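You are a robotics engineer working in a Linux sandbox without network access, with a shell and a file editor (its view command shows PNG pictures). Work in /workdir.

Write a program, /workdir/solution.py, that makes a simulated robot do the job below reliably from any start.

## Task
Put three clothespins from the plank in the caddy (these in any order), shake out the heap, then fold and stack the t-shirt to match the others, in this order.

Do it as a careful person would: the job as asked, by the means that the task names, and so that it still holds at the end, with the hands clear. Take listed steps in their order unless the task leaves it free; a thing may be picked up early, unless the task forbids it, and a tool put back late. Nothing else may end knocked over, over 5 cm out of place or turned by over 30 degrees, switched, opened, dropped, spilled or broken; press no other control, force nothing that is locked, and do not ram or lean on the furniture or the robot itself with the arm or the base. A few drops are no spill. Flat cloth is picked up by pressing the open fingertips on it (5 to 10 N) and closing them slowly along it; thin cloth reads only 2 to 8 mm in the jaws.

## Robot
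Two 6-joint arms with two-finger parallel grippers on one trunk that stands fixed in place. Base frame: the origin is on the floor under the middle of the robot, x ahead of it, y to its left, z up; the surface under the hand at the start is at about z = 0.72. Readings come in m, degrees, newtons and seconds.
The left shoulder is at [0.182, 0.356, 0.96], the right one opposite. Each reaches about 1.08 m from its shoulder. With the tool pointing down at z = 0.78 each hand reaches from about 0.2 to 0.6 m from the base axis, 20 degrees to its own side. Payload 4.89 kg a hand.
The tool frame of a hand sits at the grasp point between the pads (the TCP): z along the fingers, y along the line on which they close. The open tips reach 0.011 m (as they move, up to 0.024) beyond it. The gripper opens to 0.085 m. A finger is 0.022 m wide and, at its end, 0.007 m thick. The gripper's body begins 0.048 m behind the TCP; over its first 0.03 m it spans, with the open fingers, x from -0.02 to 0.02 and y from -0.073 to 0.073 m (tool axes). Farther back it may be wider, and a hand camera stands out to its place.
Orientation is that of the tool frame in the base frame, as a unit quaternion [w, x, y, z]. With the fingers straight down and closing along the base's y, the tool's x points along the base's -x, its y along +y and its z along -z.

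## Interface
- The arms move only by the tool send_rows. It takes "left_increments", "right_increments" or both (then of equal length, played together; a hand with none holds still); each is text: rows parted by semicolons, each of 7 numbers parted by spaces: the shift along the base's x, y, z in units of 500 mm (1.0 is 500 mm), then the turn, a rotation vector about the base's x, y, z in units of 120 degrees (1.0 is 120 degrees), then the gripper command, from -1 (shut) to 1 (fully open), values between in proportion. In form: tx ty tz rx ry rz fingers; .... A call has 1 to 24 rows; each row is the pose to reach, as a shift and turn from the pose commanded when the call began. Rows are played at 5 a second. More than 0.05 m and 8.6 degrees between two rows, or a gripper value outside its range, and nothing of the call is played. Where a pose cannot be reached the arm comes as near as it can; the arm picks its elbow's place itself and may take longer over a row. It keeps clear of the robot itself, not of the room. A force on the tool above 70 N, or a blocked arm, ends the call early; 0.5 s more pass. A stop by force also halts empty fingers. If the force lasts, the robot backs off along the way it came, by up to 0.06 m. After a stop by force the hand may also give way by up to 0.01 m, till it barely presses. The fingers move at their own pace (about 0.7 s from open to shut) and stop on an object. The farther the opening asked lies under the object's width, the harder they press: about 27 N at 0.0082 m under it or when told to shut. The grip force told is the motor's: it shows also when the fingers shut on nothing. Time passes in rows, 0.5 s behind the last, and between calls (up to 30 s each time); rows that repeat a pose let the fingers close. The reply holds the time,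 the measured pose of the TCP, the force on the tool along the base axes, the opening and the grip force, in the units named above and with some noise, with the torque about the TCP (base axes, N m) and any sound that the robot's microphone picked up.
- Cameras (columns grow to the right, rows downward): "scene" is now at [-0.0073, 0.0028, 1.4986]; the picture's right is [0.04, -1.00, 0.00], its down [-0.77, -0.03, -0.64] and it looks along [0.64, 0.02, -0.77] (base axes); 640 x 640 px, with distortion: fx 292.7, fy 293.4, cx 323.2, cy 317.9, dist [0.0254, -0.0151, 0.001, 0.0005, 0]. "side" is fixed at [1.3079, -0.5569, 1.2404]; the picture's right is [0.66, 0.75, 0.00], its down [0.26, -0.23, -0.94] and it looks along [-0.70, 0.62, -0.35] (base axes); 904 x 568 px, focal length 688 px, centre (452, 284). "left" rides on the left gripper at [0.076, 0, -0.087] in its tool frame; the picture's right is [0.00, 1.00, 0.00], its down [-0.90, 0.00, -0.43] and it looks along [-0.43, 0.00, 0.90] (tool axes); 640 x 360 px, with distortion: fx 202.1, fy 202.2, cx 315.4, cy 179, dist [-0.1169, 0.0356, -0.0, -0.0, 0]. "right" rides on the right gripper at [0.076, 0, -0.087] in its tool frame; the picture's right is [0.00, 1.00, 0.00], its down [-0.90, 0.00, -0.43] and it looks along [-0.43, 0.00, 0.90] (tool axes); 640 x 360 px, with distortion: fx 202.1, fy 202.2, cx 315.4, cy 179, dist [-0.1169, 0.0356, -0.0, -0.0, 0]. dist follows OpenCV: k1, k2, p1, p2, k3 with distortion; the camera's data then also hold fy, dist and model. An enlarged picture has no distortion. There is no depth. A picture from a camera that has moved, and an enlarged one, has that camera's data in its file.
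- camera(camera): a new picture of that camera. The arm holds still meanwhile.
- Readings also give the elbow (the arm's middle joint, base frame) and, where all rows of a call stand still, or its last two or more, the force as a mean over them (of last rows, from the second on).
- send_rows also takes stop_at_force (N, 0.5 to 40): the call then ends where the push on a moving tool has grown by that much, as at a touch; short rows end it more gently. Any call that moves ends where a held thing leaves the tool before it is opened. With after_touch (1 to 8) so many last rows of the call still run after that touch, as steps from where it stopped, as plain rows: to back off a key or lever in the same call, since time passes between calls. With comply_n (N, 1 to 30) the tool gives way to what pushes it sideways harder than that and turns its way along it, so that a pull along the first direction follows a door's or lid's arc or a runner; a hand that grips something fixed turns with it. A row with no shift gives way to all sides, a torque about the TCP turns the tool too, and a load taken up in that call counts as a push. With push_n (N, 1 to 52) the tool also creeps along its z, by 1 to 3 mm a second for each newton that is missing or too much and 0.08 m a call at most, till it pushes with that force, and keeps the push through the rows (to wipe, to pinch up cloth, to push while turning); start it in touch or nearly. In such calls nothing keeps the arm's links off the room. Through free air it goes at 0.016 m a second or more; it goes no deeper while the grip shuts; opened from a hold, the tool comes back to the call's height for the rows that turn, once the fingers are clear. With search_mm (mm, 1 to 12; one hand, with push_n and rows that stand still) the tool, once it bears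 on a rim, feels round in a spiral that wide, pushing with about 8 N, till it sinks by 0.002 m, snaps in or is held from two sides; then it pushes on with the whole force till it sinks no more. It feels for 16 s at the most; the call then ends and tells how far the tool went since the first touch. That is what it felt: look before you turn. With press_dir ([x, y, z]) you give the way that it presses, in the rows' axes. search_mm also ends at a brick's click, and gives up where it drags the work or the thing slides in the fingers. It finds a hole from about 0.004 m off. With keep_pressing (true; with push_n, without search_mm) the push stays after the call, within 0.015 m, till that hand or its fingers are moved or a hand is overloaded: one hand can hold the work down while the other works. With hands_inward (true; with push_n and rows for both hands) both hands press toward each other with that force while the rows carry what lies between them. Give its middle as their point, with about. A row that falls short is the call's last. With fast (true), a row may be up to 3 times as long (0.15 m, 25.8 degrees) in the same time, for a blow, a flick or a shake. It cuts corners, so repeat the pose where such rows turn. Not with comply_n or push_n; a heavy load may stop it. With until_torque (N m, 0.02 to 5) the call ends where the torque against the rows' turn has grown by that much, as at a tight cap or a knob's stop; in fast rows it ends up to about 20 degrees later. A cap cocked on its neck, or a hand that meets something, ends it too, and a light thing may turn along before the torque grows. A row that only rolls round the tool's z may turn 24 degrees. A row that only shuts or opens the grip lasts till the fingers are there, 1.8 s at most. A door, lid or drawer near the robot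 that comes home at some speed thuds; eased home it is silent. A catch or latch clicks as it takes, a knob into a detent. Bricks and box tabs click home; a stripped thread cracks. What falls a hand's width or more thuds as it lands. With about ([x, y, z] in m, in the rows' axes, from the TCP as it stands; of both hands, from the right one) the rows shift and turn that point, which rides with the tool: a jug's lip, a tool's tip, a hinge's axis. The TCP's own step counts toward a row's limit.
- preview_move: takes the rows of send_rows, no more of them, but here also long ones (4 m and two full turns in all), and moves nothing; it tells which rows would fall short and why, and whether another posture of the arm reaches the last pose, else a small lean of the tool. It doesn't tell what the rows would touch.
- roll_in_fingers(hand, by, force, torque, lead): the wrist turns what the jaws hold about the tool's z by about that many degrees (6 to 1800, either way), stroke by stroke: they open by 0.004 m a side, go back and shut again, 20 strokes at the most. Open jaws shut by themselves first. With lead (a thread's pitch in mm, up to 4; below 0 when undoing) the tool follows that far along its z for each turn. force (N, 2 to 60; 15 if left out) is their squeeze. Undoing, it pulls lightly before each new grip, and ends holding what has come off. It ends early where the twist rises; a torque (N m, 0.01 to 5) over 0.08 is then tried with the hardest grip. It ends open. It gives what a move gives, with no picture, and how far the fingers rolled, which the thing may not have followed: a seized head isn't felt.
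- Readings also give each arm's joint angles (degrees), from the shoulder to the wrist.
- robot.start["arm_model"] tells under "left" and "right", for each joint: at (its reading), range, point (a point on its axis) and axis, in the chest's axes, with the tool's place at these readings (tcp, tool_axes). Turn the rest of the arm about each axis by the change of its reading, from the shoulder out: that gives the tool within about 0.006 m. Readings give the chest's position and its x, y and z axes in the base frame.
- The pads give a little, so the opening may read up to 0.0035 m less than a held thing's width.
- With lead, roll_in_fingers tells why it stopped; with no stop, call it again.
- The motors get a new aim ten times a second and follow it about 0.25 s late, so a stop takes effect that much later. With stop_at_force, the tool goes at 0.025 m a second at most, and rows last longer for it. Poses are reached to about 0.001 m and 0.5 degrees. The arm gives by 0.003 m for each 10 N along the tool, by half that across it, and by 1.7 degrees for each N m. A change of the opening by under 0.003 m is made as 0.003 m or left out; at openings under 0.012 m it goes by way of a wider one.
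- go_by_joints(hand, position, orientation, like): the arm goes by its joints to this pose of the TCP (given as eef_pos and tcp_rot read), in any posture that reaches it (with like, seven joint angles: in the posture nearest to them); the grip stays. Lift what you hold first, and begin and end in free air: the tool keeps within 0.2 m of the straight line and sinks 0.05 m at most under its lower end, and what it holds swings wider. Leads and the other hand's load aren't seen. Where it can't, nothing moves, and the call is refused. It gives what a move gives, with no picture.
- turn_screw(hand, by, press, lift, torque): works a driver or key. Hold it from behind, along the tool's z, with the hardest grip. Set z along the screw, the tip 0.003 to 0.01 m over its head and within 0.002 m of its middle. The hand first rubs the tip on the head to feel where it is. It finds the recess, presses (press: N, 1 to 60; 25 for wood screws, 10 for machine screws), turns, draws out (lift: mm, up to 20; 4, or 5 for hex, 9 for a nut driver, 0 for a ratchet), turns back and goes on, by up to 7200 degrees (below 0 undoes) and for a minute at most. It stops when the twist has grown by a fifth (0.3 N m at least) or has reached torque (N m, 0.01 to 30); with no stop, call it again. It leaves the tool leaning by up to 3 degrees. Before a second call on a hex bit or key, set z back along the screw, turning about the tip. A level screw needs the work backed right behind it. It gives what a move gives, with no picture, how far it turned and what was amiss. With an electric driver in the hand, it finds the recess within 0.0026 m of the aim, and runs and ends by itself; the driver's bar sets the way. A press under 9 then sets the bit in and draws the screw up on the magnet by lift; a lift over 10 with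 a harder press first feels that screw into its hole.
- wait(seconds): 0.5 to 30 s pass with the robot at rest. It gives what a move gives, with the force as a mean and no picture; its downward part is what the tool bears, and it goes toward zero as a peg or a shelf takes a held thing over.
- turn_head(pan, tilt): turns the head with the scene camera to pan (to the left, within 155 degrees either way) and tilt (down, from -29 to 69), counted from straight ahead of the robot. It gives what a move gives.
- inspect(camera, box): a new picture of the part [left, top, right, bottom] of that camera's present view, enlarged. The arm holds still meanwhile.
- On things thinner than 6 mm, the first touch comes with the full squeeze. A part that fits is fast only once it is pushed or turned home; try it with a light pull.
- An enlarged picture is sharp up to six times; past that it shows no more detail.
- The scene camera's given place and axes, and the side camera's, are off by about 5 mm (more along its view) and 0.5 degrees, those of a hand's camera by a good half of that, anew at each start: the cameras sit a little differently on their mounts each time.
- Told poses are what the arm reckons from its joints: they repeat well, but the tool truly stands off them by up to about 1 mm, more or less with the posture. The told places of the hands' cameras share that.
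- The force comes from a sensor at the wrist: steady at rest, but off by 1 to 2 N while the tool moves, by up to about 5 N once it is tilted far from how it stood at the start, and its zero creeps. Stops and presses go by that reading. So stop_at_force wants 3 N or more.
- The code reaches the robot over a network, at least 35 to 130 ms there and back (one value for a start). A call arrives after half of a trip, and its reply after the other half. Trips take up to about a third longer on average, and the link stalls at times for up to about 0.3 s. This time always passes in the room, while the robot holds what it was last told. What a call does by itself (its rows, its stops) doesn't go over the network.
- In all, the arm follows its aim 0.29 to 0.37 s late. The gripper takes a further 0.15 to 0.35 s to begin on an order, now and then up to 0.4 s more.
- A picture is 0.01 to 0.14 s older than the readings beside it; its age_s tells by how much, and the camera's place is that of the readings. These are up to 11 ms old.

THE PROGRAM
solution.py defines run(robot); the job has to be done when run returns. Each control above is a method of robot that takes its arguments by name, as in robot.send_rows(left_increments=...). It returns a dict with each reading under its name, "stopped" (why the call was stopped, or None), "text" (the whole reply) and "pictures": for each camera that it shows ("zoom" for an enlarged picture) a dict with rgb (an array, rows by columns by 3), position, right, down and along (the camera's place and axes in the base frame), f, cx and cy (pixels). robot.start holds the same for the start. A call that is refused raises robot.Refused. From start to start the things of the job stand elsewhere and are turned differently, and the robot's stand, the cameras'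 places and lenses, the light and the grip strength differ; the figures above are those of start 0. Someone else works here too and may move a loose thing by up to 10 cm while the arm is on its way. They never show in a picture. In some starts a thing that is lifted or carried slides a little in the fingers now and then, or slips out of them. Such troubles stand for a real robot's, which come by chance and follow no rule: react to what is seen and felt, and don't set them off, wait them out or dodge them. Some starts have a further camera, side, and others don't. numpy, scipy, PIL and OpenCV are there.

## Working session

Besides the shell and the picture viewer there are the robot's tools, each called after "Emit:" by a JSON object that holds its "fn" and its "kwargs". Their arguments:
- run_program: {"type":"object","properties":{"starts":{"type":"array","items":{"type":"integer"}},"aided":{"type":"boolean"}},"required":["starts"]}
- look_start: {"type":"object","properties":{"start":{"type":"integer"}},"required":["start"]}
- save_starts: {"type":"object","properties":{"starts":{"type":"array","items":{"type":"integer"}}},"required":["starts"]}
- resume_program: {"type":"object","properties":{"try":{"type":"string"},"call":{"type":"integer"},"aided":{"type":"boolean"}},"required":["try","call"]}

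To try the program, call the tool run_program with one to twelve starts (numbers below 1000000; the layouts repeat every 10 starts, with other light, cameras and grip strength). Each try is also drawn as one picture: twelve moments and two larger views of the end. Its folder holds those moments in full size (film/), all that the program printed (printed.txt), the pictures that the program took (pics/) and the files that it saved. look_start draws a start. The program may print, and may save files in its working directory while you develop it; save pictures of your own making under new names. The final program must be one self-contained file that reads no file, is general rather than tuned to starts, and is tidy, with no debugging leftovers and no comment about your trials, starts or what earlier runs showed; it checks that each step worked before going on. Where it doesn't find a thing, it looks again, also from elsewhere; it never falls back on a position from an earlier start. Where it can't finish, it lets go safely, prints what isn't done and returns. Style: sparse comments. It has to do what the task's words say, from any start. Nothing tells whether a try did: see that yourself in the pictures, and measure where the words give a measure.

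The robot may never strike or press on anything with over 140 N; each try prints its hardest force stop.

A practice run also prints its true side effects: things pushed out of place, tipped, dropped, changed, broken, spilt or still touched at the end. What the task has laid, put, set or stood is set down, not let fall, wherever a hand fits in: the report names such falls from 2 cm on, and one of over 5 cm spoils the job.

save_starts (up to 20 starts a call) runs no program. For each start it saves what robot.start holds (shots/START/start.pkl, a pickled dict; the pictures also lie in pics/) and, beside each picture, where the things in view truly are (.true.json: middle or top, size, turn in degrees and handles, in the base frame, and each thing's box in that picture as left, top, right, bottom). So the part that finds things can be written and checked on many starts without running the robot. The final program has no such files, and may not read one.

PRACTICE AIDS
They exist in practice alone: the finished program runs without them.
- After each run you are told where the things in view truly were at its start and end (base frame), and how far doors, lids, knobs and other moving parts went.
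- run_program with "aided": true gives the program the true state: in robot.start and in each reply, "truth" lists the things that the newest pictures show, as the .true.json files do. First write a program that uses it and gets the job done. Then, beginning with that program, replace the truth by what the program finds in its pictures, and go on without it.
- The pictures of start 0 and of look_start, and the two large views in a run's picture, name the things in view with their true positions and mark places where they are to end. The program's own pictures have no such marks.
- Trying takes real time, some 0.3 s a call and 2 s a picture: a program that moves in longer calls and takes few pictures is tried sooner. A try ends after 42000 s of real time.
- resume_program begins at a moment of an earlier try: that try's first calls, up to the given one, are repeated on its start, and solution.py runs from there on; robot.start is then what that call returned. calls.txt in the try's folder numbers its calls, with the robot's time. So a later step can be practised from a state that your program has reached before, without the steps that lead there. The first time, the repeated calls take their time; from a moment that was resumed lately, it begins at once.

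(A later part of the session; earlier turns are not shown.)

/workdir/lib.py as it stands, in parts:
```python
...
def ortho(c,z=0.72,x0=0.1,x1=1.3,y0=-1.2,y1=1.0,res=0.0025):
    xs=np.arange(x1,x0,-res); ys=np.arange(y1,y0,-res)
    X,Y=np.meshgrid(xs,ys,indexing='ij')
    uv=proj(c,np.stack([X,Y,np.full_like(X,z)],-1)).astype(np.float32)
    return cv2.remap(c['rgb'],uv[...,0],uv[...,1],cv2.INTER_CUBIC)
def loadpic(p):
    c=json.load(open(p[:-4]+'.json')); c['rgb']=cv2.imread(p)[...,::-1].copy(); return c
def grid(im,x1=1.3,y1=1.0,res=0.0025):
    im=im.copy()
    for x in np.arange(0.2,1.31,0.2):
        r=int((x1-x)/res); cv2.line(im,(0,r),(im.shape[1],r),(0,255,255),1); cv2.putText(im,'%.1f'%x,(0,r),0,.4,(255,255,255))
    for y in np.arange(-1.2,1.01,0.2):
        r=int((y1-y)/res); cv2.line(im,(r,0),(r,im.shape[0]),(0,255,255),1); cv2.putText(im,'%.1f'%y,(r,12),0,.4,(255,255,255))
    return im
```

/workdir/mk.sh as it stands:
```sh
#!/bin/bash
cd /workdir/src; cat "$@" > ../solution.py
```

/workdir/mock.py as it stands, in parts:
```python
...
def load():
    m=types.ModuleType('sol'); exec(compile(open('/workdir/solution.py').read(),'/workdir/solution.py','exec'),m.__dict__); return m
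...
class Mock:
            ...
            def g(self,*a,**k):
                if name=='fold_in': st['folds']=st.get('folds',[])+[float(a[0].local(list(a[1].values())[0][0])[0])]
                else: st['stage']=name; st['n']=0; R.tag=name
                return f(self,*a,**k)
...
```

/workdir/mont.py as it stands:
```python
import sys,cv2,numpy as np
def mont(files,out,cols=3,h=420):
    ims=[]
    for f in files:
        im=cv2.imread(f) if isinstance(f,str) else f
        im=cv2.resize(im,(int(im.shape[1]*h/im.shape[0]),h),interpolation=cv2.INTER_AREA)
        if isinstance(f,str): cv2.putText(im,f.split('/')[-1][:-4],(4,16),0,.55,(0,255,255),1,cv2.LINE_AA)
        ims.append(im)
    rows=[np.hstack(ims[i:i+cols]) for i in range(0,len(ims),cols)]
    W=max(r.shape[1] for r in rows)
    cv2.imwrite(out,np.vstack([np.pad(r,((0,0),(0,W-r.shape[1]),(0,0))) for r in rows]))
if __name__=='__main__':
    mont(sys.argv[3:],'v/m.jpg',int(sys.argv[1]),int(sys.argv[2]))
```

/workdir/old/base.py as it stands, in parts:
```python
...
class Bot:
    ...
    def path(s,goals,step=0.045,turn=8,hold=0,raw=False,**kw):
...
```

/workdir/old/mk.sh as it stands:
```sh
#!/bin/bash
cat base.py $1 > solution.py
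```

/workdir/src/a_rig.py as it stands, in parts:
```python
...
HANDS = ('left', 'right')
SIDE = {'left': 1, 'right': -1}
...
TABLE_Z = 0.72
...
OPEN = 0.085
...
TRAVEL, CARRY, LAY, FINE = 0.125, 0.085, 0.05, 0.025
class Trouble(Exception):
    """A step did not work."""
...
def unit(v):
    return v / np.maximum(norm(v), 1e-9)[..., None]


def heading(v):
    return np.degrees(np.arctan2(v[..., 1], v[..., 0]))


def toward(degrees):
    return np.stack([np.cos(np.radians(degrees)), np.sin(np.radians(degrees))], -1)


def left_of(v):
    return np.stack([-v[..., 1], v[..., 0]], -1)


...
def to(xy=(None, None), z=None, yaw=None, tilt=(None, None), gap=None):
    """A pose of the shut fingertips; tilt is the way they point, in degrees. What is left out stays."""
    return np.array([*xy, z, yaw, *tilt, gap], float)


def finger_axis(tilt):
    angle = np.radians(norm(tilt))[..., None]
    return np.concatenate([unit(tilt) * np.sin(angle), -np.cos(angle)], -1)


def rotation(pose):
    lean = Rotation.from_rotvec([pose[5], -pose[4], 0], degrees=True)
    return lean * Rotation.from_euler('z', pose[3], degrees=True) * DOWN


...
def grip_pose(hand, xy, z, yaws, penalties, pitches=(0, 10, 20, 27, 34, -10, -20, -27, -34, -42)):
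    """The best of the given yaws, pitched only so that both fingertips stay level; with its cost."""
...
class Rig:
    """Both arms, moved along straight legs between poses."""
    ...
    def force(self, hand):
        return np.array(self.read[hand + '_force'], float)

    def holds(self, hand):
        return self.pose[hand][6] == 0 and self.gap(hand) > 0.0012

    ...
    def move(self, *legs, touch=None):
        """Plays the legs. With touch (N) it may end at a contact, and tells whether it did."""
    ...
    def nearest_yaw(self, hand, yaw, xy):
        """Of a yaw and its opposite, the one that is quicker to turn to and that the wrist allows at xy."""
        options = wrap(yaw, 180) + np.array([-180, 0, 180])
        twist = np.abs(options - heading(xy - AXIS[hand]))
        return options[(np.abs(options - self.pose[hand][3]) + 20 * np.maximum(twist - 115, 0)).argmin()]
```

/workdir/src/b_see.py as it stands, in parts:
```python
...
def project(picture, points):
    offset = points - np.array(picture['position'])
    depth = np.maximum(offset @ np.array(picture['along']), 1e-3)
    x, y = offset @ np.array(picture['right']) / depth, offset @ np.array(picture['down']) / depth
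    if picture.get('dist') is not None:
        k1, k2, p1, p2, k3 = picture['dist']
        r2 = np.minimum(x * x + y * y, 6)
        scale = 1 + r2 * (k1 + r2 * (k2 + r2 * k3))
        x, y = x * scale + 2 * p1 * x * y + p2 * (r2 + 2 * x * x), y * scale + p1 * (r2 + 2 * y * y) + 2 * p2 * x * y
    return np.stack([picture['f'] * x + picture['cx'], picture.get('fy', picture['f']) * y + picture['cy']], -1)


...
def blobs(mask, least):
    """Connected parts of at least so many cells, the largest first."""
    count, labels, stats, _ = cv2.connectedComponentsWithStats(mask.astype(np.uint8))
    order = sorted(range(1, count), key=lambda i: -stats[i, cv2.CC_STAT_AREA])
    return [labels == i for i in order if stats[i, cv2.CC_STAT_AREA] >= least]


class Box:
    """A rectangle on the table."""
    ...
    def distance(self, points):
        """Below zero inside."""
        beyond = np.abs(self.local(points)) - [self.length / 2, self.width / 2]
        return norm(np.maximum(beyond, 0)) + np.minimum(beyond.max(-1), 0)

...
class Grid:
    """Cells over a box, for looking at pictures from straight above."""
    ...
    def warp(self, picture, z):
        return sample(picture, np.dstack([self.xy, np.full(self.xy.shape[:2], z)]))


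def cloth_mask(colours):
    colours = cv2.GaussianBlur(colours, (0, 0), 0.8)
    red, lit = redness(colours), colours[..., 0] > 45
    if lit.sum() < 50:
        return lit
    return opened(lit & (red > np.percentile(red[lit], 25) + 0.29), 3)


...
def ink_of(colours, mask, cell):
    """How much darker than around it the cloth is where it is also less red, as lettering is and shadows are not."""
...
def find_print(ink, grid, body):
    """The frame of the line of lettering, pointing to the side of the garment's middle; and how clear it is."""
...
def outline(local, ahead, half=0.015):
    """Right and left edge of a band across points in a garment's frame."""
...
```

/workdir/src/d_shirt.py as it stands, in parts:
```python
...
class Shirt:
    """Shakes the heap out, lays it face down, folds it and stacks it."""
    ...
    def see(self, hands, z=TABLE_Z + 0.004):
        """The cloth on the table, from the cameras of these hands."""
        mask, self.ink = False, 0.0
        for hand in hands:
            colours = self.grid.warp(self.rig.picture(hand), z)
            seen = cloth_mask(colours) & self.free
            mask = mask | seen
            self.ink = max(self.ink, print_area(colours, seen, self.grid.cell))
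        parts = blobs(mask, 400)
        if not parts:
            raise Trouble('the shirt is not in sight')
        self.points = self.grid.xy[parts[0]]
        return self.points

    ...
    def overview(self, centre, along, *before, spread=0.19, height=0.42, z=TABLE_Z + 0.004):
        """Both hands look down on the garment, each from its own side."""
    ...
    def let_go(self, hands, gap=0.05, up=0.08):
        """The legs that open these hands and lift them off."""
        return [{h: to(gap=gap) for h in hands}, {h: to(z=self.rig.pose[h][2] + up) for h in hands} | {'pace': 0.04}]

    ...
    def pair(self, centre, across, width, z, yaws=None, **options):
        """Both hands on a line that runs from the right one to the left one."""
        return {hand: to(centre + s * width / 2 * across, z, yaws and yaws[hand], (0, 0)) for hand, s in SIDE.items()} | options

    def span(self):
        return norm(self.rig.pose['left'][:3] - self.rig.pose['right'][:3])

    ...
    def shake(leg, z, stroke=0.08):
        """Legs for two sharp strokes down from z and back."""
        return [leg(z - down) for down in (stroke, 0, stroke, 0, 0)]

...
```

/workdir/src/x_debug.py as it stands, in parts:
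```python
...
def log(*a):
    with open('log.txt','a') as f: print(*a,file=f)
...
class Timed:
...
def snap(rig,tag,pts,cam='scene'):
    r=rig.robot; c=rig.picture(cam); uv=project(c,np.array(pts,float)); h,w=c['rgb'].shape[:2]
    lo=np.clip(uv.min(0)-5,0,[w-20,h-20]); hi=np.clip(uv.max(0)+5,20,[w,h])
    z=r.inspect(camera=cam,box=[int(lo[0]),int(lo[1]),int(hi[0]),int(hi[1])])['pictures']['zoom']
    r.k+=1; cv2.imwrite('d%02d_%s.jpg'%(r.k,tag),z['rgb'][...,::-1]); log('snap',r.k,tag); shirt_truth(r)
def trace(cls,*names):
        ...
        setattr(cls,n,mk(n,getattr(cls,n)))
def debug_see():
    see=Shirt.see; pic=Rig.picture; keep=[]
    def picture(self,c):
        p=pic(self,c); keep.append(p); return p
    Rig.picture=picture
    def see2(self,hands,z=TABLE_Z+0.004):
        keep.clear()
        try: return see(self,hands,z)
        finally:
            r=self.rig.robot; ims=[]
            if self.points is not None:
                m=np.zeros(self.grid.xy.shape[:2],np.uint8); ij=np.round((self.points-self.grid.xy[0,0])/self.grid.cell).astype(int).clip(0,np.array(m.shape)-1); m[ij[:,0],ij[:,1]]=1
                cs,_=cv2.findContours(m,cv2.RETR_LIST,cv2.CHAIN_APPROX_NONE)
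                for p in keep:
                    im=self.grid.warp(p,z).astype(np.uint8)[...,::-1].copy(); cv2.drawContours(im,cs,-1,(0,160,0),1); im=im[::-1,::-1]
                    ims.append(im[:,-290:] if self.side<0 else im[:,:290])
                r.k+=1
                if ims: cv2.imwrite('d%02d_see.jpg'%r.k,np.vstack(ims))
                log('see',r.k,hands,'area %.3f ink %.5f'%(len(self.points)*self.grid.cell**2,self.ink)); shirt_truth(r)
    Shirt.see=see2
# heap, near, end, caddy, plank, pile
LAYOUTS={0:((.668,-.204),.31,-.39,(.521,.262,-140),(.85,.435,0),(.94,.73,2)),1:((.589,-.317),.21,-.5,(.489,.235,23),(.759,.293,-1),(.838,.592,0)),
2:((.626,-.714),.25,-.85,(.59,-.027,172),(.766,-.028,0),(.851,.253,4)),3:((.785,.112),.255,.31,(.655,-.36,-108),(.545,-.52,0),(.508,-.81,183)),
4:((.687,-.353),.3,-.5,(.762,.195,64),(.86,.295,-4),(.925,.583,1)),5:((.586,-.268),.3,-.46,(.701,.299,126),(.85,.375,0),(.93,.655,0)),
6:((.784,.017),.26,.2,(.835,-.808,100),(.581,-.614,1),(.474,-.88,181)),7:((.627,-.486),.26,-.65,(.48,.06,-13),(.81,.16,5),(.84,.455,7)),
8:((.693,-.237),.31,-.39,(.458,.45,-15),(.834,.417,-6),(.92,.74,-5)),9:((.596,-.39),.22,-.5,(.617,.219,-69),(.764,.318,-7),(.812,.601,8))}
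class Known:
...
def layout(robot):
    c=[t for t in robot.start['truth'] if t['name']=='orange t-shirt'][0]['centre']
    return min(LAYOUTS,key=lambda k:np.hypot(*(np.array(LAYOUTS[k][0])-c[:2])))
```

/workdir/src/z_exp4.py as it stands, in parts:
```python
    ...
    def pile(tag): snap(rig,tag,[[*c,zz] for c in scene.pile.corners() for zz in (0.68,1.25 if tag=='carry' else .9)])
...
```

View /workdir/v/m.jpg

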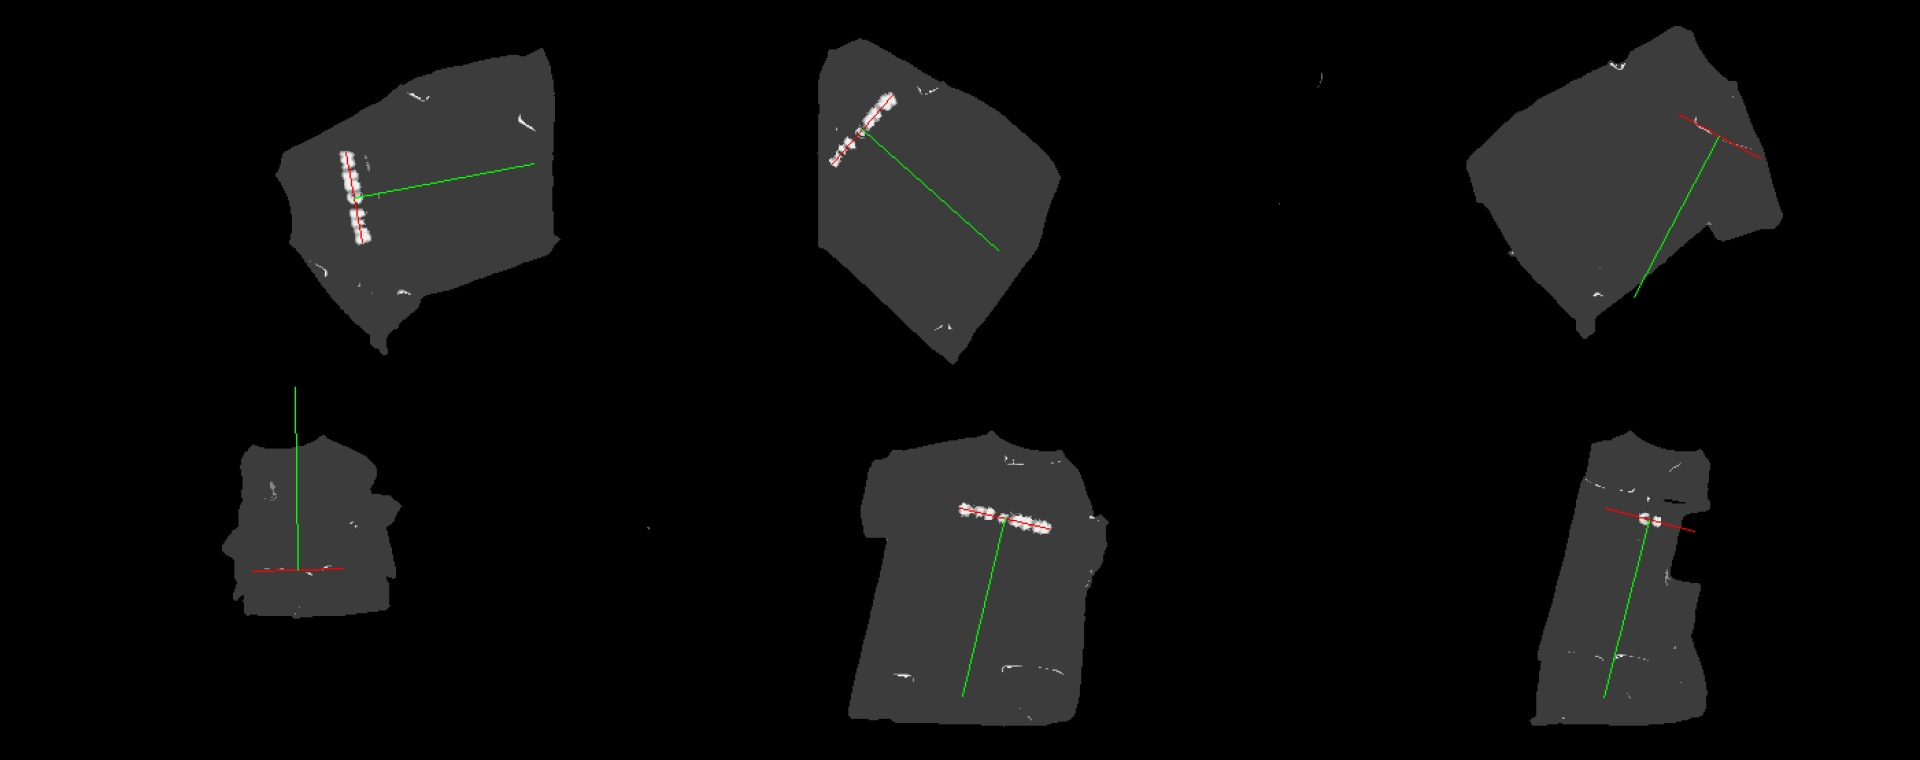

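```bash
cd /workdir; cat > src/e_fold.py <<'E'
NECK = 0.158
class Fold(Shirt):
    def see(self, hands, z=TABLE_Z + 0.004):
        mask, ink = False, 0.0
        for hand in hands:
            colours = self.grid.warp(self.rig.picture(hand), z)
            seen = cloth_mask(colours) & self.free
            mask, ink = mask | seen, np.maximum(ink, ink_of(colours, seen, self.grid.cell))
        parts = blobs(mask, 400)
        if not parts:
            raise Trouble('the shirt is not in sight')
        self.points = self.grid.xy[parts[0]]
        self.chest, self.ink = find_print(ink * parts[0], self.grid, self.points.mean(0))
        return self.points

    def lay_across(self, width, way):
        rig = self.rig
        across = toward(90 - self.side * way * 13)
        ahead = -way * left_of(across)
        corner = np.array([self.near + (0.57 if way > 0 else 0.17), self.middle - self.side * 0.31])
        last = corner + self.side * width / 2 * across
        yaws = {h: rig.nearest_yaw(h, heading(across), last) for h in HANDS}
        first = last - 0.64 * ahead
        rig.move(self.pair(first, across, width, 1.36, yaws, pace=CARRY), self.pair(first, across, width, 1.3),
                 self.pair(last - 0.46 * ahead, across, width, 1.19, pace=0.06),
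                 self.pair(last, across, width, TABLE_Z + 0.03, pace=0.06))
        self.overview(np.array([self.near + 0.37, self.middle]), toward(0), *self.let_go(HANDS))

    def ridge(self, spots, closing, jaw, depth=0.002):
        rig, poses = self.rig, {}
        for hand, xy in spots.items():
            poses[hand], cost = grip_pose(hand, xy, TABLE_Z - depth, np.array([closing[hand]]), np.zeros(1))
        def leg(up, gap, **options):
            return {h: to(p[:2], p[2] + up, p[3], p[4:6], gap) for h, p in poses.items()} | options
        rig.move(leg(0.09, jaw), leg(0.045, jaw), leg(0.018, jaw), leg(0.006, jaw), leg(0, jaw, rows=2),
                 leg(0, 0.65 * jaw), leg(0, 0.3 * jaw), leg(0.001, 0.01), leg(0.001, 0), leg(0.001, 0))
        return all(rig.holds(hand) for hand in spots)

    def take_fold_line(self, way, jaw=0.045):
        f = self.chest
        s = np.sign(left_of(f.along)[0] * way)
        local = f.local(self.points)
        line = local[np.abs(local[:, 1] - s * 0.143) < 0.012, 0]
        ends = sorted([f.at(line.min() + 0.018, s * 0.143), f.at(line.max() - 0.016, s * 0.143)], key=lambda p: -p[1])
        across = unit(ends[0] - ends[1])
        log('ends', ends)
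        return self.ridge(dict(zip(HANDS, ends)), {h: heading(across) - 90 - 90 * k for h, k in SIDE.items()}, jaw)

    def drape(self, way, h0=0.275, x=0.53):
        rig = self.rig
        across, ahead = np.array([0.0, 1.0]), np.array([way, 0.0])
        width = self.span()
        yaws = {h: -90 * k for h, k in SIDE.items()}
        centre = np.array([x, self.middle - self.side * 0.0])
        def at(u, z, **options):
            return self.pair(centre + u * ahead, across, width, TABLE_Z + z, yaws, **options)
        rig.move({h: to(z=TABLE_Z + 0.06) for h in HANDS} | {'pace': 0.03}, at(0.16, 0.66, pace=CARRY),
                 *self.shake(lambda z: at(0.16, z), 0.66, 0.06))
        self.peek('hang')
        rig.move(at(0.16, 0.56), at(-0.08, h0 + 0.03, pace=LAY), at(-0.17, h0, pace=0.035), at(-0.14, h0 - 0.005))
        self.peek('turn')
        last = at(0.128, 0.022, pace=0.035)
        for h in HANDS:
            last[h][4:6] = -45 * ahead
        rig.move(last, {h: to() for h in HANDS})
        self.peek('laid')
        self.overview(centre, toward(0), *self.withdraw(), z=TABLE_Z + 0.01)

    def withdraw(self, gap=0.025):
        rig = self.rig
        back = {h: rig.pose[h][:3] - 0.05 * finger_axis(rig.sent[h][4:6]) for h in HANDS}
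        return [{h: to(gap=gap) for h in HANDS}, {h: to(back[h][:2], back[h][2]) for h in HANDS} | {'pace': 0.025},
                {h: to(z=back[h][2] + 0.06) for h in HANDS}]

    def take_cross_line(self, jaw=0.05):
        f = self.chest
        local = f.local(self.points)
        ahead = local[np.abs(local[:, 1]) < 0.1, 0].min() + 0.365
        sides = outline(local, ahead)
        log('sides', sides, [outline(local, a) for a in (-0.08, 0.05, 0.3, 0.4)])
        spots = {'left': f.at(ahead, sides[1] - 0.022), 'right': f.at(ahead, sides[0] + 0.022)}
        return self.ridge(spots, {h: heading(f.along) - 90 for h in HANDS}, jaw)

    def put(self, pile, top):
        rig = self.rig
        width, across = self.span(), left_of(pile.along)
        yaws = {h: heading(pile.along) - 90 for h in HANDS}
        def at(u, z, **options):
            return self.pair(pile.at(u), across, width, top + z, yaws, **options)
        rig.move({h: to(z=TABLE_Z + 0.06) for h in HANDS} | {'pace': 0.03}, {h: to(z=TABLE_Z + 0.42) for h in HANDS} | {'pace': LAY})
        self.peek('half')
        rig.move(at(-0.186, 0.42, pace=LAY, rows=8), at(-0.186, 0.42, rows=2))
        self.peek('turned')
        last = at(0.17, 0.025, pace=0.035)
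        for h in HANDS:
            last[h][4:6] = -45 * pile.along
        rig.move(at(-0.186, 0.36, pace=0.035), last, {h: to() for h in HANDS})
        self.overview(pile.centre, toward(0), *self.withdraw(0.035), z=top + 0.015, height=0.33)
E
python3 - <<'E'
s=open('/workdir/src/x_debug.py').read()
s=s.replace("def debug_see():\n    see=Shirt.see;","def debug_see(Shirt):\n    see=Shirt.see;")
s=s.replace("ims.append(im[:,-290:] if self.side<0 else im[:,:290])","ims.append(im[:,-290:] if self.side<0 else im[:,:290])")
s=s.replace("(.94,.73,2)","(.933,.692,4)").replace("(.92,.74,-5)","(.917,.71,1)").replace("(.93,.655,0)","(.93,.63,0)").replace("(.84,.455,7)","(.84,.44,7)")
open('/workdir/src/x_debug.py','w').write(s)
E
cat > src/z_exp6.py <<'E'
def run(robot):
    k=8; robot=Timed(robot); rig=Rig(robot); scene=Known(k); S=Fold(rig,scene)
    debug_see(Fold); trace(Fold,'lay_across','ridge','drape','put')
    def zone(tag,z=1.4): snap(rig,tag,[[x,y,zz] for x in (S.near+.03,.9) for y in (S.middle-.36,S.middle+.36) for zz in (TABLE_Z,z)])
    def peek(tag):
        z=max(rig.pose['left'][2],.8); zone(tag,z)
        snap(rig,tag+'_s',[[x,y,zz] for x in (S.near+.03,.8) for y in (S.middle-.33,S.middle+.33) for zz in (TABLE_Z,z)],'side')
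    S.peek=peek
    try:
        S.lay_across(S.span(),1); zone('rough',.8)
        S.take_fold_line(1)
        S.drape(1); peek('strip')
        S.take_cross_line()
        S.put(Box((.56,0),(1,0),.372,.286),TABLE_Z); rig.pose['left'][2]=.8; peek('done')
    except Trouble as e:
        log('TROUBLE',e); print(e); zone('trouble')
    print(robot.t)
E
./mk.sh a_rig.py b_see.py d_shirt.py e_fold.py x_debug.py z_exp6.py
cat > mock2.py <<'E'
from mock import *
os.makedirs('/tmp/mock',exist_ok=True); os.chdir('/tmp/mock'); os.system('rm -f /tmp/mock/*'); m=load(); R=Mock('8')
R.st['left_eef_pos']=[.587,.177,1.424]; R.st['right_eef_pos']=[.811,-.263,1.419]
for h,y in (('left',-62),('right',118)):
    q=m.rotation(m.to((0,0),0,y,(0,0),0)).as_quat(); R.st[h+'_tcp_rot']=[q[3],*q[:3]]; R.st[h+'_gripper_force']=20
R.start.update(R.st); n=[0]
def see(self,hands,z=0):
    n[0]+=1; c=(.64,-.03) if n[0]==1 else (.53,-.03); B=m.Box(c,(0,1),.62,.475 if n[0]==1 else .286); g=self.grid
    self.points=g.xy[B.distance(g.xy)<0]; self.chest=m.Box(B.at(-.15),B.along,0,0); self.ink=.6; return self.points
m.Fold.see=see; m.run(R); print(open('log.txt').read()[:6000])
E
python3 mock2.py | cut -c1-170 | grep -v "truth\|came\|insp"
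```

```text
  call 1  {'reach left': (array([0.56, 0.17, 1.42]), np.float64(0.817)), 'reach right': (array([ 0.77, -0.27,  1.42]), np.float64(0.875))}
  call 8  {'clear': (np.float64(0.028), 5, 4, 4)}
  call 10  {'clear': (np.float64(0.012), 5, 4, 2)}
40.20000000000001
> lay_across 0.4937620884596144 1 
  [1 send w0 t0.0+5.3] rows 23 l [0.88  0.278 0.774] F[0. 0. 0.] g0.0040/20 r [ 0.986 -0.204  0.773] F[0. 0. 0.] g0.0040/20
  [2 send w0 t5.3+2.1] rows 7 l [0.68  0.158 1.164] F[0. 0. 0.] g0.0850/20 r [ 0.68  -0.222  1.164] F[0. 0. 0.] g0.0850/20
see 1 ('left', 'right') area 0.294 ink 0.60000
snap 2 rough
ends [array([0.783, 0.262]), array([ 0.783, -0.322])]
> ridge {'left': array([0.783, 0.262]), 'right': array([ 0.783, -0.322])} {'left': np.float64(-90.0), 'right': np.float64(90.0)} 0.045 
  [5 send w0 t7.4+3.3] rows 13 l [0.783 0.262 0.743] F[0. 0. 0.] g0.0040/20 r [ 0.783 -0.322  0.743] F[0. 0. 0.] g0.0040/20
< ridge True
> drape 1 
  [6 send w0 t10.7+3.9] rows 16 l [0.683 0.26  1.403] F[0. 0. 0.] g0.0040/20 r [ 0.683 -0.324  1.403] F[0. 0. 0.] g0.0040/20
snap 3 hang
snap 4 hang_s
  [11 send w0 t14.6+3.3] rows 13 l [0.39  0.26  1.014] F[0. 0. 0.] g0.0040/20 r [ 0.39  -0.324  1.014] F[0. 0. 0.] g0.0040/20
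snap 5 turn
snap 6 turn_s
  [16 send w0 t17.9+3.1] rows 12 l [0.675 0.26  0.759] F[0. 0. 0.] g0.0040/20 r [ 0.675 -0.324  0.759] F[0. 0. 0.] g0.0040/20
snap 7 laid
snap 8 laid_s
  [21 send w0 t21.0+2.1] rows 7 l [0.53  0.158 1.164] F[0. 0. 0.] g0.0850/20 r [ 0.53  -0.222  1.164] F[0. 0. 0.] g0.0850/20
see 9 ('left', 'right') area 0.179 ink 0.60000
snap 10 strip
snap 11 strip_s
sides [-0.143  0.144] [array([-0.143,  0.144]), array([-0.143,  0.144]), array([-0.143,  0.144]), array([-0.143,  0.144])]
> ridge {'left': array([0.408, 0.025]), 'right': array([0.651, 0.025])} {'left': np.float64(0.0), 'right': np.float64(0.0)} 0.05 
  [26 send w0 t23.1+3.7] rows 15 l [0.408 0.025 0.743] F[0. 0. 0.] g0.0040/20 r [0.651 0.025 0.743] F[0. 0. 0.] g0.0040/20
< ridge True
> put 0.72 
  [27 send w0 t26.8+2.9] rows 11 l [0.408 0.025 1.164] F[0. 0. 0.] g0.0040/20 r [0.651 0.025 1.164] F[0. 0. 0.] g0.0040/20
```

```bash
cd /workdir; python3 - <<'E'
s=open('/workdir/src/e_fold.py').read()
s=s.replace("def ridge(self, spots, closing, jaw, depth=0.002):","def ridge(self, spots, closing, jaw, depth=0.002, pitch=None):")
s=s.replace("np.array([closing[hand]]), np.zeros(1))","np.array([closing[hand]]), np.zeros(1), *([(pitch[hand],)] if pitch else []))")
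s=s.replace("{h: heading(f.along) - 90 for h in HANDS}, jaw)","{h: heading(f.along) - 90 for h in HANDS}, jaw, pitch={'left': 17, 'right': -10})")
s=s.replace("""            return self.pair(pile.at(u), across, width, top + z, yaws, **options)
""","""            leg = self.pair(pile.at(u), across, width, top + z, yaws, **options)
            for h, s in SIDE.items():
                leg[h][4:6] = -s * 14 * across
            return leg
""")
s=s.replace("last[h][4:6] = -45 * pile.along","last[h][4:6] -= 45 * pile.along")
open('/workdir/src/e_fold.py','w').write(s)
E
./mk.sh a_rig.py b_see.py d_shirt.py e_fold.py x_debug.py z_exp6.py; python3 mock2.py | grep call
```

```text
  call 1  {'reach left': (array([0.56, 0.17, 1.42]), np.float64(0.817)), 'reach right': (array([ 0.77, -0.27,  1.42]), np.float64(0.875))}
```

Emit:
{"fn": "resume_program", "kwargs": {"try": "006_start8", "call": 23, "aided": true}}

```text
start 8: the program ran to its end; ended at 124 s after 48 calls; force stops 0; side effects: none; picture: runs/008_start8/film.png
truly, at the start (base frame, m): clothespin middle [1.018, 0.379, 0.729], turned -94.0 degrees; peg tub top [0.458, 0.45, 0.724], turned -15.0 degrees; clothespin middle [0.862, 0.458, 0.742], turned 105.0 degrees; clothespin middle [0.888, 0.24, 0.728], turned -157.0 degrees; orange t-shirt middle [0.693, -0.237, 0.764], its own corners (two of the hem, then the upper outer ends) [[0.788, -0.236, 0.724], [0.681, -0.256, 0.722], [0.783, -0.115, 0.732], [0.757, -0.302, 0.721]], the middle of its top edge [0.586, -0.198, 0.724], 12% lying open; caddy middle [0.458, 0.45, 0.742], turned -15.0 degrees; plank middle [0.834, 0.417, 0.727], turned 84.0 degrees
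truly, at the end (base frame, m): clothespin middle [1.018, 0.379, 0.729], turned -94.0 degrees; peg tub top [0.458, 0.45, 0.724], turned -15.0 degrees; clothespin middle [0.862, 0.458, 0.742], turned 105.0 degrees; clothespin middle [0.891, 0.239, 0.728], turned -156.0 degrees; orange t-shirt middle [0.578, 0.007, 0.737], its own corners (two of the hem, then the upper outer ends) [[0.477, -0.054, 0.725], [0.479, 0.095, 0.722], [0.486, -0.052, 0.731], [0.468, 0.014, 0.737]], the middle of its top edge [0.4, 0.052, 0.722], 29% lying open; caddy middle [0.458, 0.45, 0.742], turned -15.0 degrees
123.2
```

```bash
cd /workdir; grep -v "came\|insp" runs/008_start8/log.txt | cut -c1-200 | grep -v truth; grep truth runs/008_start8/log.txt | tail -1;  python3 mont.py 4 400 runs/008_start8/d*.jpg
```

```text
> lay_across 0.496831339054093 1 
  [1 send w159 t61.5+5.6] rows 22 l [0.88  0.278 0.774] F[-0.1 -1.2  0.7] g0.0035/36 r [ 0.986 -0.207  0.773] F[-0.6  0.4  0.7] g0.0032/7
  [2 send w81 t67.1+3.9] rows 7 l [0.68  0.159 1.164] F[ 0.2 -0.1  0. ] g0.0851/0 r [ 0.681 -0.222  1.163] F[0.2 0.1 0.5] g0.0851/0
see 1 ('left', 'right') area 0.308 ink 0.68339
snap 2 rough
ends [array([0.804, 0.262]), array([ 0.808, -0.298])]
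> ridge {'left': array([0.804, 0.262]), 'right': array([ 0.808, -0.298])} {'left': np.float64(-89.65798817367677), 'right': np.float64(90.34201182632323)} 0.045 
  [7 send w253 t71.0+6.9] rows 13 l [0.805 0.263 0.747] F[ 0.9 -0.2  7.8] g0.0035/36 r [ 0.809 -0.297  0.747] F[0.1 0.1 7.9] g0.0032/36
< ridge True
> drape 1 
  [8 send w125 t77.9+4.9] rows 16 l [0.682 0.249 1.403] F[ 0.5 -0.7  0.2] g0.0035/36 r [ 0.683 -0.311  1.403] F[-0.5  0.8  0.3] g0.0032/36
snap 3 hang
snap 4 hang_s
  [13 send w89 t82.8+3.9] rows 13 l [0.39  0.249 1.014] F[ 0.2 -0.6  0. ] g0.0035/36 r [ 0.39  -0.312  1.014] F[ 0.3  0.2 -0.3] g0.0032/36
snap 5 turn
snap 6 turn_s
  [18 send w105 t86.7+3.8] rows 12 l [0.675 0.248 0.759] F[-0.6  0.9 -0.8] g0.0035/36 r [ 0.675 -0.312  0.759] F[-0.5  0.2  0.7] g0.0032/36
snap 7 laid
snap 8 laid_s
  [23 send w53 t90.5+4.1] rows 7 l [0.531 0.159 1.164] F[0.2 0.1 0.3] g0.0848/0 r [ 0.531 -0.222  1.163] F[-0.3  0.1  0.6] g0.0851/0
see 9 ('left', 'right') area 0.151 ink 0.58892
snap 10 strip
snap 11 strip_s
sides [-0.125  0.094] [array([-0.148,  0.102]), array([-0.133,  0.103]), array([-0.149,  0.078]), array([-0.178,  0.074])]
> ridge {'left': array([ 0.429, -0.021]), 'right': array([ 0.604, -0.008])} {'left': np.float64(4.138725607030366), 'right': np.float64(4.138725607030366)} 0.05 {'pitch': {'left': 17, 'right': -10}}
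  [30 send w254 t94.6+11.1] rows 16 l [ 0.423 -0.022  0.75 ] F[ 1.3 -0.9 12.2] g0.0051/36 r [ 0.609 -0.007  0.748] F[0.7 2.  9.2] g0.0045/12
< ridge True
> put 0.72 
  [31 send w103 t105.7+3.7] rows 10 l [ 0.422 -0.021  1.162] F[ 1.2 -0.1 -0.4] g0.0048/36 r [ 0.609 -0.008  1.163] F[ 0.5 -0.3 -0.7] g0.0045/11
snap 12 half
snap 13 half_s
  [36 send w97 t109.4+4.5] rows 10 l [0.375 0.094 1.162] F[-0.3 -0.5  0.4] g0.0045/36 r [ 0.375 -0.093  1.163] F[0.1 0.3 0.7] g0.0038/10
snap 14 turned
snap 15 turned_s
  [41 send w137 t113.9+4.7] rows 17 l [0.745 0.094 0.763] F[-1.   0.6  0.4] g0.0045/36 r [ 0.745 -0.093  0.762] F[-0.3  0.2  1.6] g0.0038/10
  [42 send w64 t118.6+4.6] rows 15 l [0.56  0.19  1.073] F[ 0.2 -0.2 -0.1] g0.0848/0 r [ 0.56  -0.19   1.074] F[-0.1  0.2  0.3] g0.0851/0
see 16 ('left', 'right') area 0.099 ink 0.79166
snap 17 done
snap 18 done_s
   truth {'centre': [0.578, 0.007, 0.737], 'corners': [[0.733, -0.122, 0.73], [0.739, 0.115, 0.748], [0.398, 0.15, 0.739], [0.423, -0.127, 0.729]], 'top_z': 0.771, 'own_corners': [[0.477, -0.054, 0.725], [0.479, 0.095, 0.722], [0.486, -0.052, 0.731], [0.468, 0.014, 0.737]], 'lies_open': 0.29, 'neck': [0.4, 0.052, 0.722]}
```

View /workdir/v/m.jpg

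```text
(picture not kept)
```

```bash
cd /workdir; ls runs/008_start8/pics | grep png | tr '\n' ' '; cat > orth.py <<'E'
import sys; from lib import *; from mont import mont
def fused(files,z,box,res=.001):
    x0,x1,y0,y1=box; ims=[];ws=[]
    for f in files:
        c=loadpic(f); im=ortho(c,z,x0,x1,y0,y1,res).astype(np.float32)
        xs=np.arange(x1,x0,-res); ys=np.arange(y1,y0,-res); X,Y=np.meshgrid(xs,ys,indexing='ij')
        d=np.hypot(X-c['position'][0],Y-c['position'][1]); ok=cv2.erode((im[...,0]>85).astype(np.uint8)|(cv2.morphologyEx((im[...,0]>85).astype(np.uint8),cv2.MORPH_CLOSE,np.ones((15,15),np.uint8))),np.ones((9,9),np.uint8))
        ims.append(im); ws.append(ok*10-d)
    k=np.argmax(ws,0); im=np.take_along_axis(np.array(ims),k[None,...,None],0)[0].astype(np.uint8)[...,::-1].copy()
    for x in np.arange(.1,1.3,.05):
        for y in np.arange(-1.2,1,.05): cv2.circle(im,(int(round((y1-y)/res)),int(round((x1-x)/res))),1+(abs(x*10-round(x*10))<.01 and abs(y*10-round(y*10))<.01),(255,255,255),-1)
    return im
def pairs(run):
    import glob,os
    L=sorted(glob.glob(f'/workdir/runs/{run}/pics/*_left.png')); out=[]
    for l in L:
        n=int(os.path.basename(l)[:3]); r=l.replace('%03d_left'%n,'%03d_right'%(n+1))
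        if n and os.path.exists(r): out.append((l,r))
    return out
E
python3 - <<'E'
import sys; sys.path.insert(0,'/workdir')
from orth import *
p=pairs('008_start8'); print(p)
mont([fused(p[-3],.724,(.3,1.05,-.4,.35)),fused(p[-2],.73,(.3,.8,-.4,.35)),fused(p[-1],.74,(.33,.83,-.22,.22))],'/workdir/v/m.jpg',2,750)
E
```

```text
036_left.png 037_right.png 038_scene.png 039_zoom.png 043_scene.png 044_zoom.png 045_side.png 046_zoom.png 048_scene.png 049_zoom.png 050_side.png 051_zoom.png 053_scene.png 054_zoom.png 055_side.png 056_zoom.png 058_left.png 059_right.png 060_scene.png 061_zoom.png 062_side.png 063_zoom.png 067_scene.png 068_zoom.png 069_side.png 070_zoom.png 072_scene.png 073_zoom.png 074_side.png 075_zoom.png 079_left.png 080_right.png 081_scene.png 082_zoom.png 083_side.png 084_zoom.png [('/workdir/runs/008_start8/pics/036_left.png', '/workdir/runs/008_start8/pics/037_right.png'), ('/workdir/runs/008_start8/pics/058_left.png', '/workdir/runs/008_start8/pics/059_right.png'), ('/workdir/runs/008_start8/pics/079_left.png', '/workdir/runs/008_start8/pics/080_right.png')]
```

View /workdir/v/m.jpg

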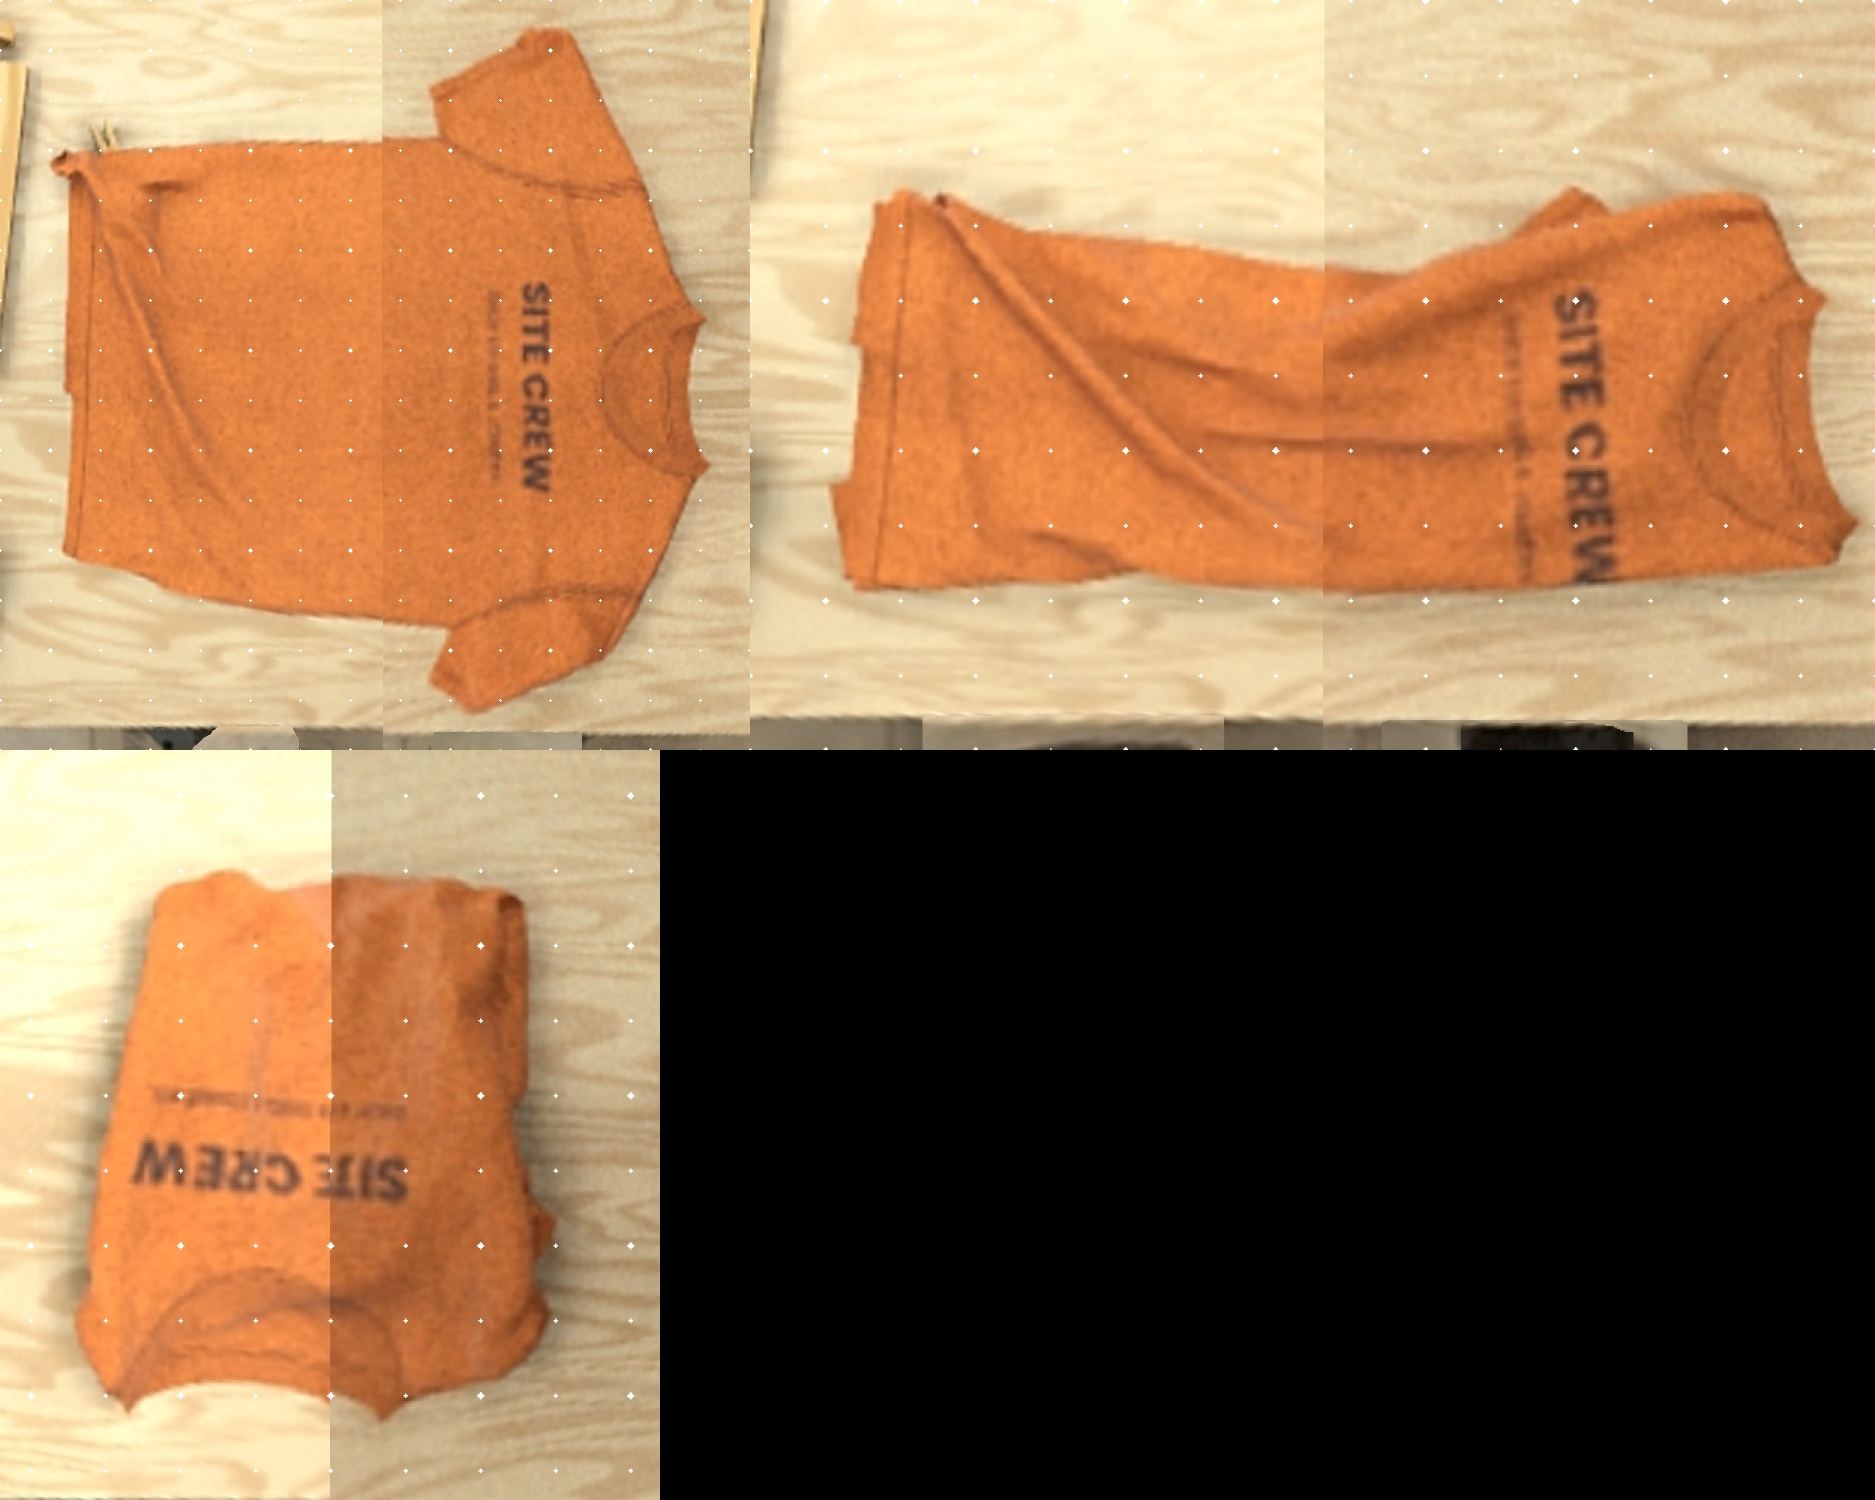

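```bash
cd /workdir; python3 - <<'E'
s=open('/workdir/src/e_fold.py').read()
s=s.replace("def drape(self, way, h0=0.275, x=0.53):","def drape(self, way, h0=0.305, x=0.53, more=0.04):")
s=s.replace("""        self.peek('hang')
        rig.move(at(0.16, 0.56),""","""        width += more
        rig.move(at(0.16, 0.66, rows=2), at(0.16, 0.66))
        self.peek('hang')
        rig.move(at(0.16, 0.56),""")
s=s.replace("last = at(0.128, 0.022, pace=0.035)","last = at(0.135, 0.022, pace=0.035)")
s=s.replace("sides[1] - 0.022","sides[1] - 0.018").replace("sides[0] + 0.022","sides[0] + 0.018")
s=s.replace("width, across = self.span(), left_of(pile.along)","width, across = self.span() + more, left_of(pile.along)").replace("def put(self, pile, top):","def put(self, pile, top, more=0.01):")
s=s.replace("        self.peek('half')\n","")
open('/workdir/src/e_fold.py','w').write(s)
E
cat >> src/x_debug.py <<'E'
def ticket():
    import os
    for i in range(99):
        try: os.mkdir('/tmp/ticket/%d'%i); return i
        except FileExistsError: pass
E
cat > src/z_exp7.py <<'E'
def board_test(robot):
    k=layout(robot); robot=Timed(robot); rig=Rig(robot); scene=Known(k); h='left'; P=scene.pile
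    def top(tag):
        rig.move({h:to(z=0.95)},{h:to(P.at(-0.1,-0.08),1.15,0,(0,0),OPEN)})
        p=rig.picture(h); g=Grid(Box(P.at(-0.12,-0.1),(1,0),.75,.8),0.001); cv2.imwrite(tag+'.jpg',g.warp(p,0.735).astype(np.uint8)[::-1,::-1,::-1])
        for t in robot.truth:
            if 'fold' in t['name'] or t['name'] in('plank','shirt board'): log('  ',t)
    def press(xy,z,yaw,gap,n):
        rig.move({h:to(xy,z+0.1,yaw,(0,0),gap)},{h:to(z=z+0.008),'pace':0.03})
        log('touch',rig.move({h:to(z=z-0.03),'pace':0.005},touch=4),rig.force(h),rig.pose[h])
        rig.move({h:to(z=rig.pose[h][2]-n*0.0003),'rows':2},{h:to()}); log('pressed',rig.force(h))
    def drag(d,turn=0,n=2):
        for i in range(n):
            rig.move({h:to(rig.pose[h][:2]+np.array(d)/n,yaw=rig.pose[h][3]+turn/n),'pace':0.02}); log('drag',rig.force(h),rig.read[h+'_moment'])
    if k==9:
        B=Box((.804,.604),toward(7),.37,.30)
        press(P.at(-0.02),.773,8,.08,30); drag(-0.04*P.along); top('t1')
        press(P.at(-0.06),.773,8,.08,10); drag(0.09*P.along); top('t2')
        press(B.at(-.168),.734,7,.08,28); drag(-0.15*B.along,n=3); top('t3')
        rig.move({h:to(B.at(-.37),.85,7,25*B.along,.08)},{h:to(z=.717),'pace':.03}); drag(0.185*B.along,n=4); drag(-.02*B.along,n=1); top('t4')
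    else:
        B=Box((.83,.596),toward(-2),.37,.30)
        press(B.at(-.175,-.135),.734,0,0,25); drag(-0.1*B.along,n=3); top('t1')
        press(scene.plank.at(-0.03),.734,90,.08,14); drag((0,-.05)); drag((0,0),20); top('t2')
def run(robot):
    if robot.start['time_s']<1: return board_test(robot)
    v=ticket(); log('variant',v)
    k=8; robot=Timed(robot); rig=Rig(robot); scene=Known(k); S=Fold(rig,scene)
    debug_see(Fold); trace(Fold,'lay_across','ridge','drape','put')
    def zone(tag,z=1.4): snap(rig,tag,[[x,y,zz] for x in (S.near+.03,.9) for y in (S.middle-.36,S.middle+.36) for zz in (TABLE_Z,z)])
    def peek(tag):
        z=max(rig.pose['left'][2],.8)
        if tag in('hang','turned','done'): zone(tag,z)
        if tag!='laid': snap(rig,tag+'_s',[[x,y,zz] for x in (S.near+.03,.8) for y in (S.middle-.33,S.middle+.33) for zz in (TABLE_Z,z)],'side')
    S.peek=peek
    try:
        S.lay_across(S.span(),1)
        S.take_fold_line(1,jaw=(.045,.06)[v%2])
        S.drape(1,more=(.035,.06)[v%2]); peek('strip')
        S.take_cross_line(jaw=(.05,.065)[v%2])
        S.put(Box((.56,0),(1,0),.372,.286),TABLE_Z,more=(.01,.025)[v%2]); rig.pose['left'][2]=.8; peek('done')
    except Trouble as e:
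        log('TROUBLE',e); print(e); zone('trouble')
    print(robot.t)
E
rm -rf /tmp/ticket; mkdir -p /tmp/ticket; chmod 777 /tmp/ticket; ./mk.sh a_rig.py b_see.py d_shirt.py e_fold.py x_debug.py z_exp7.py; python3 -m py_compile solution.py
```

```text
(no output)
```

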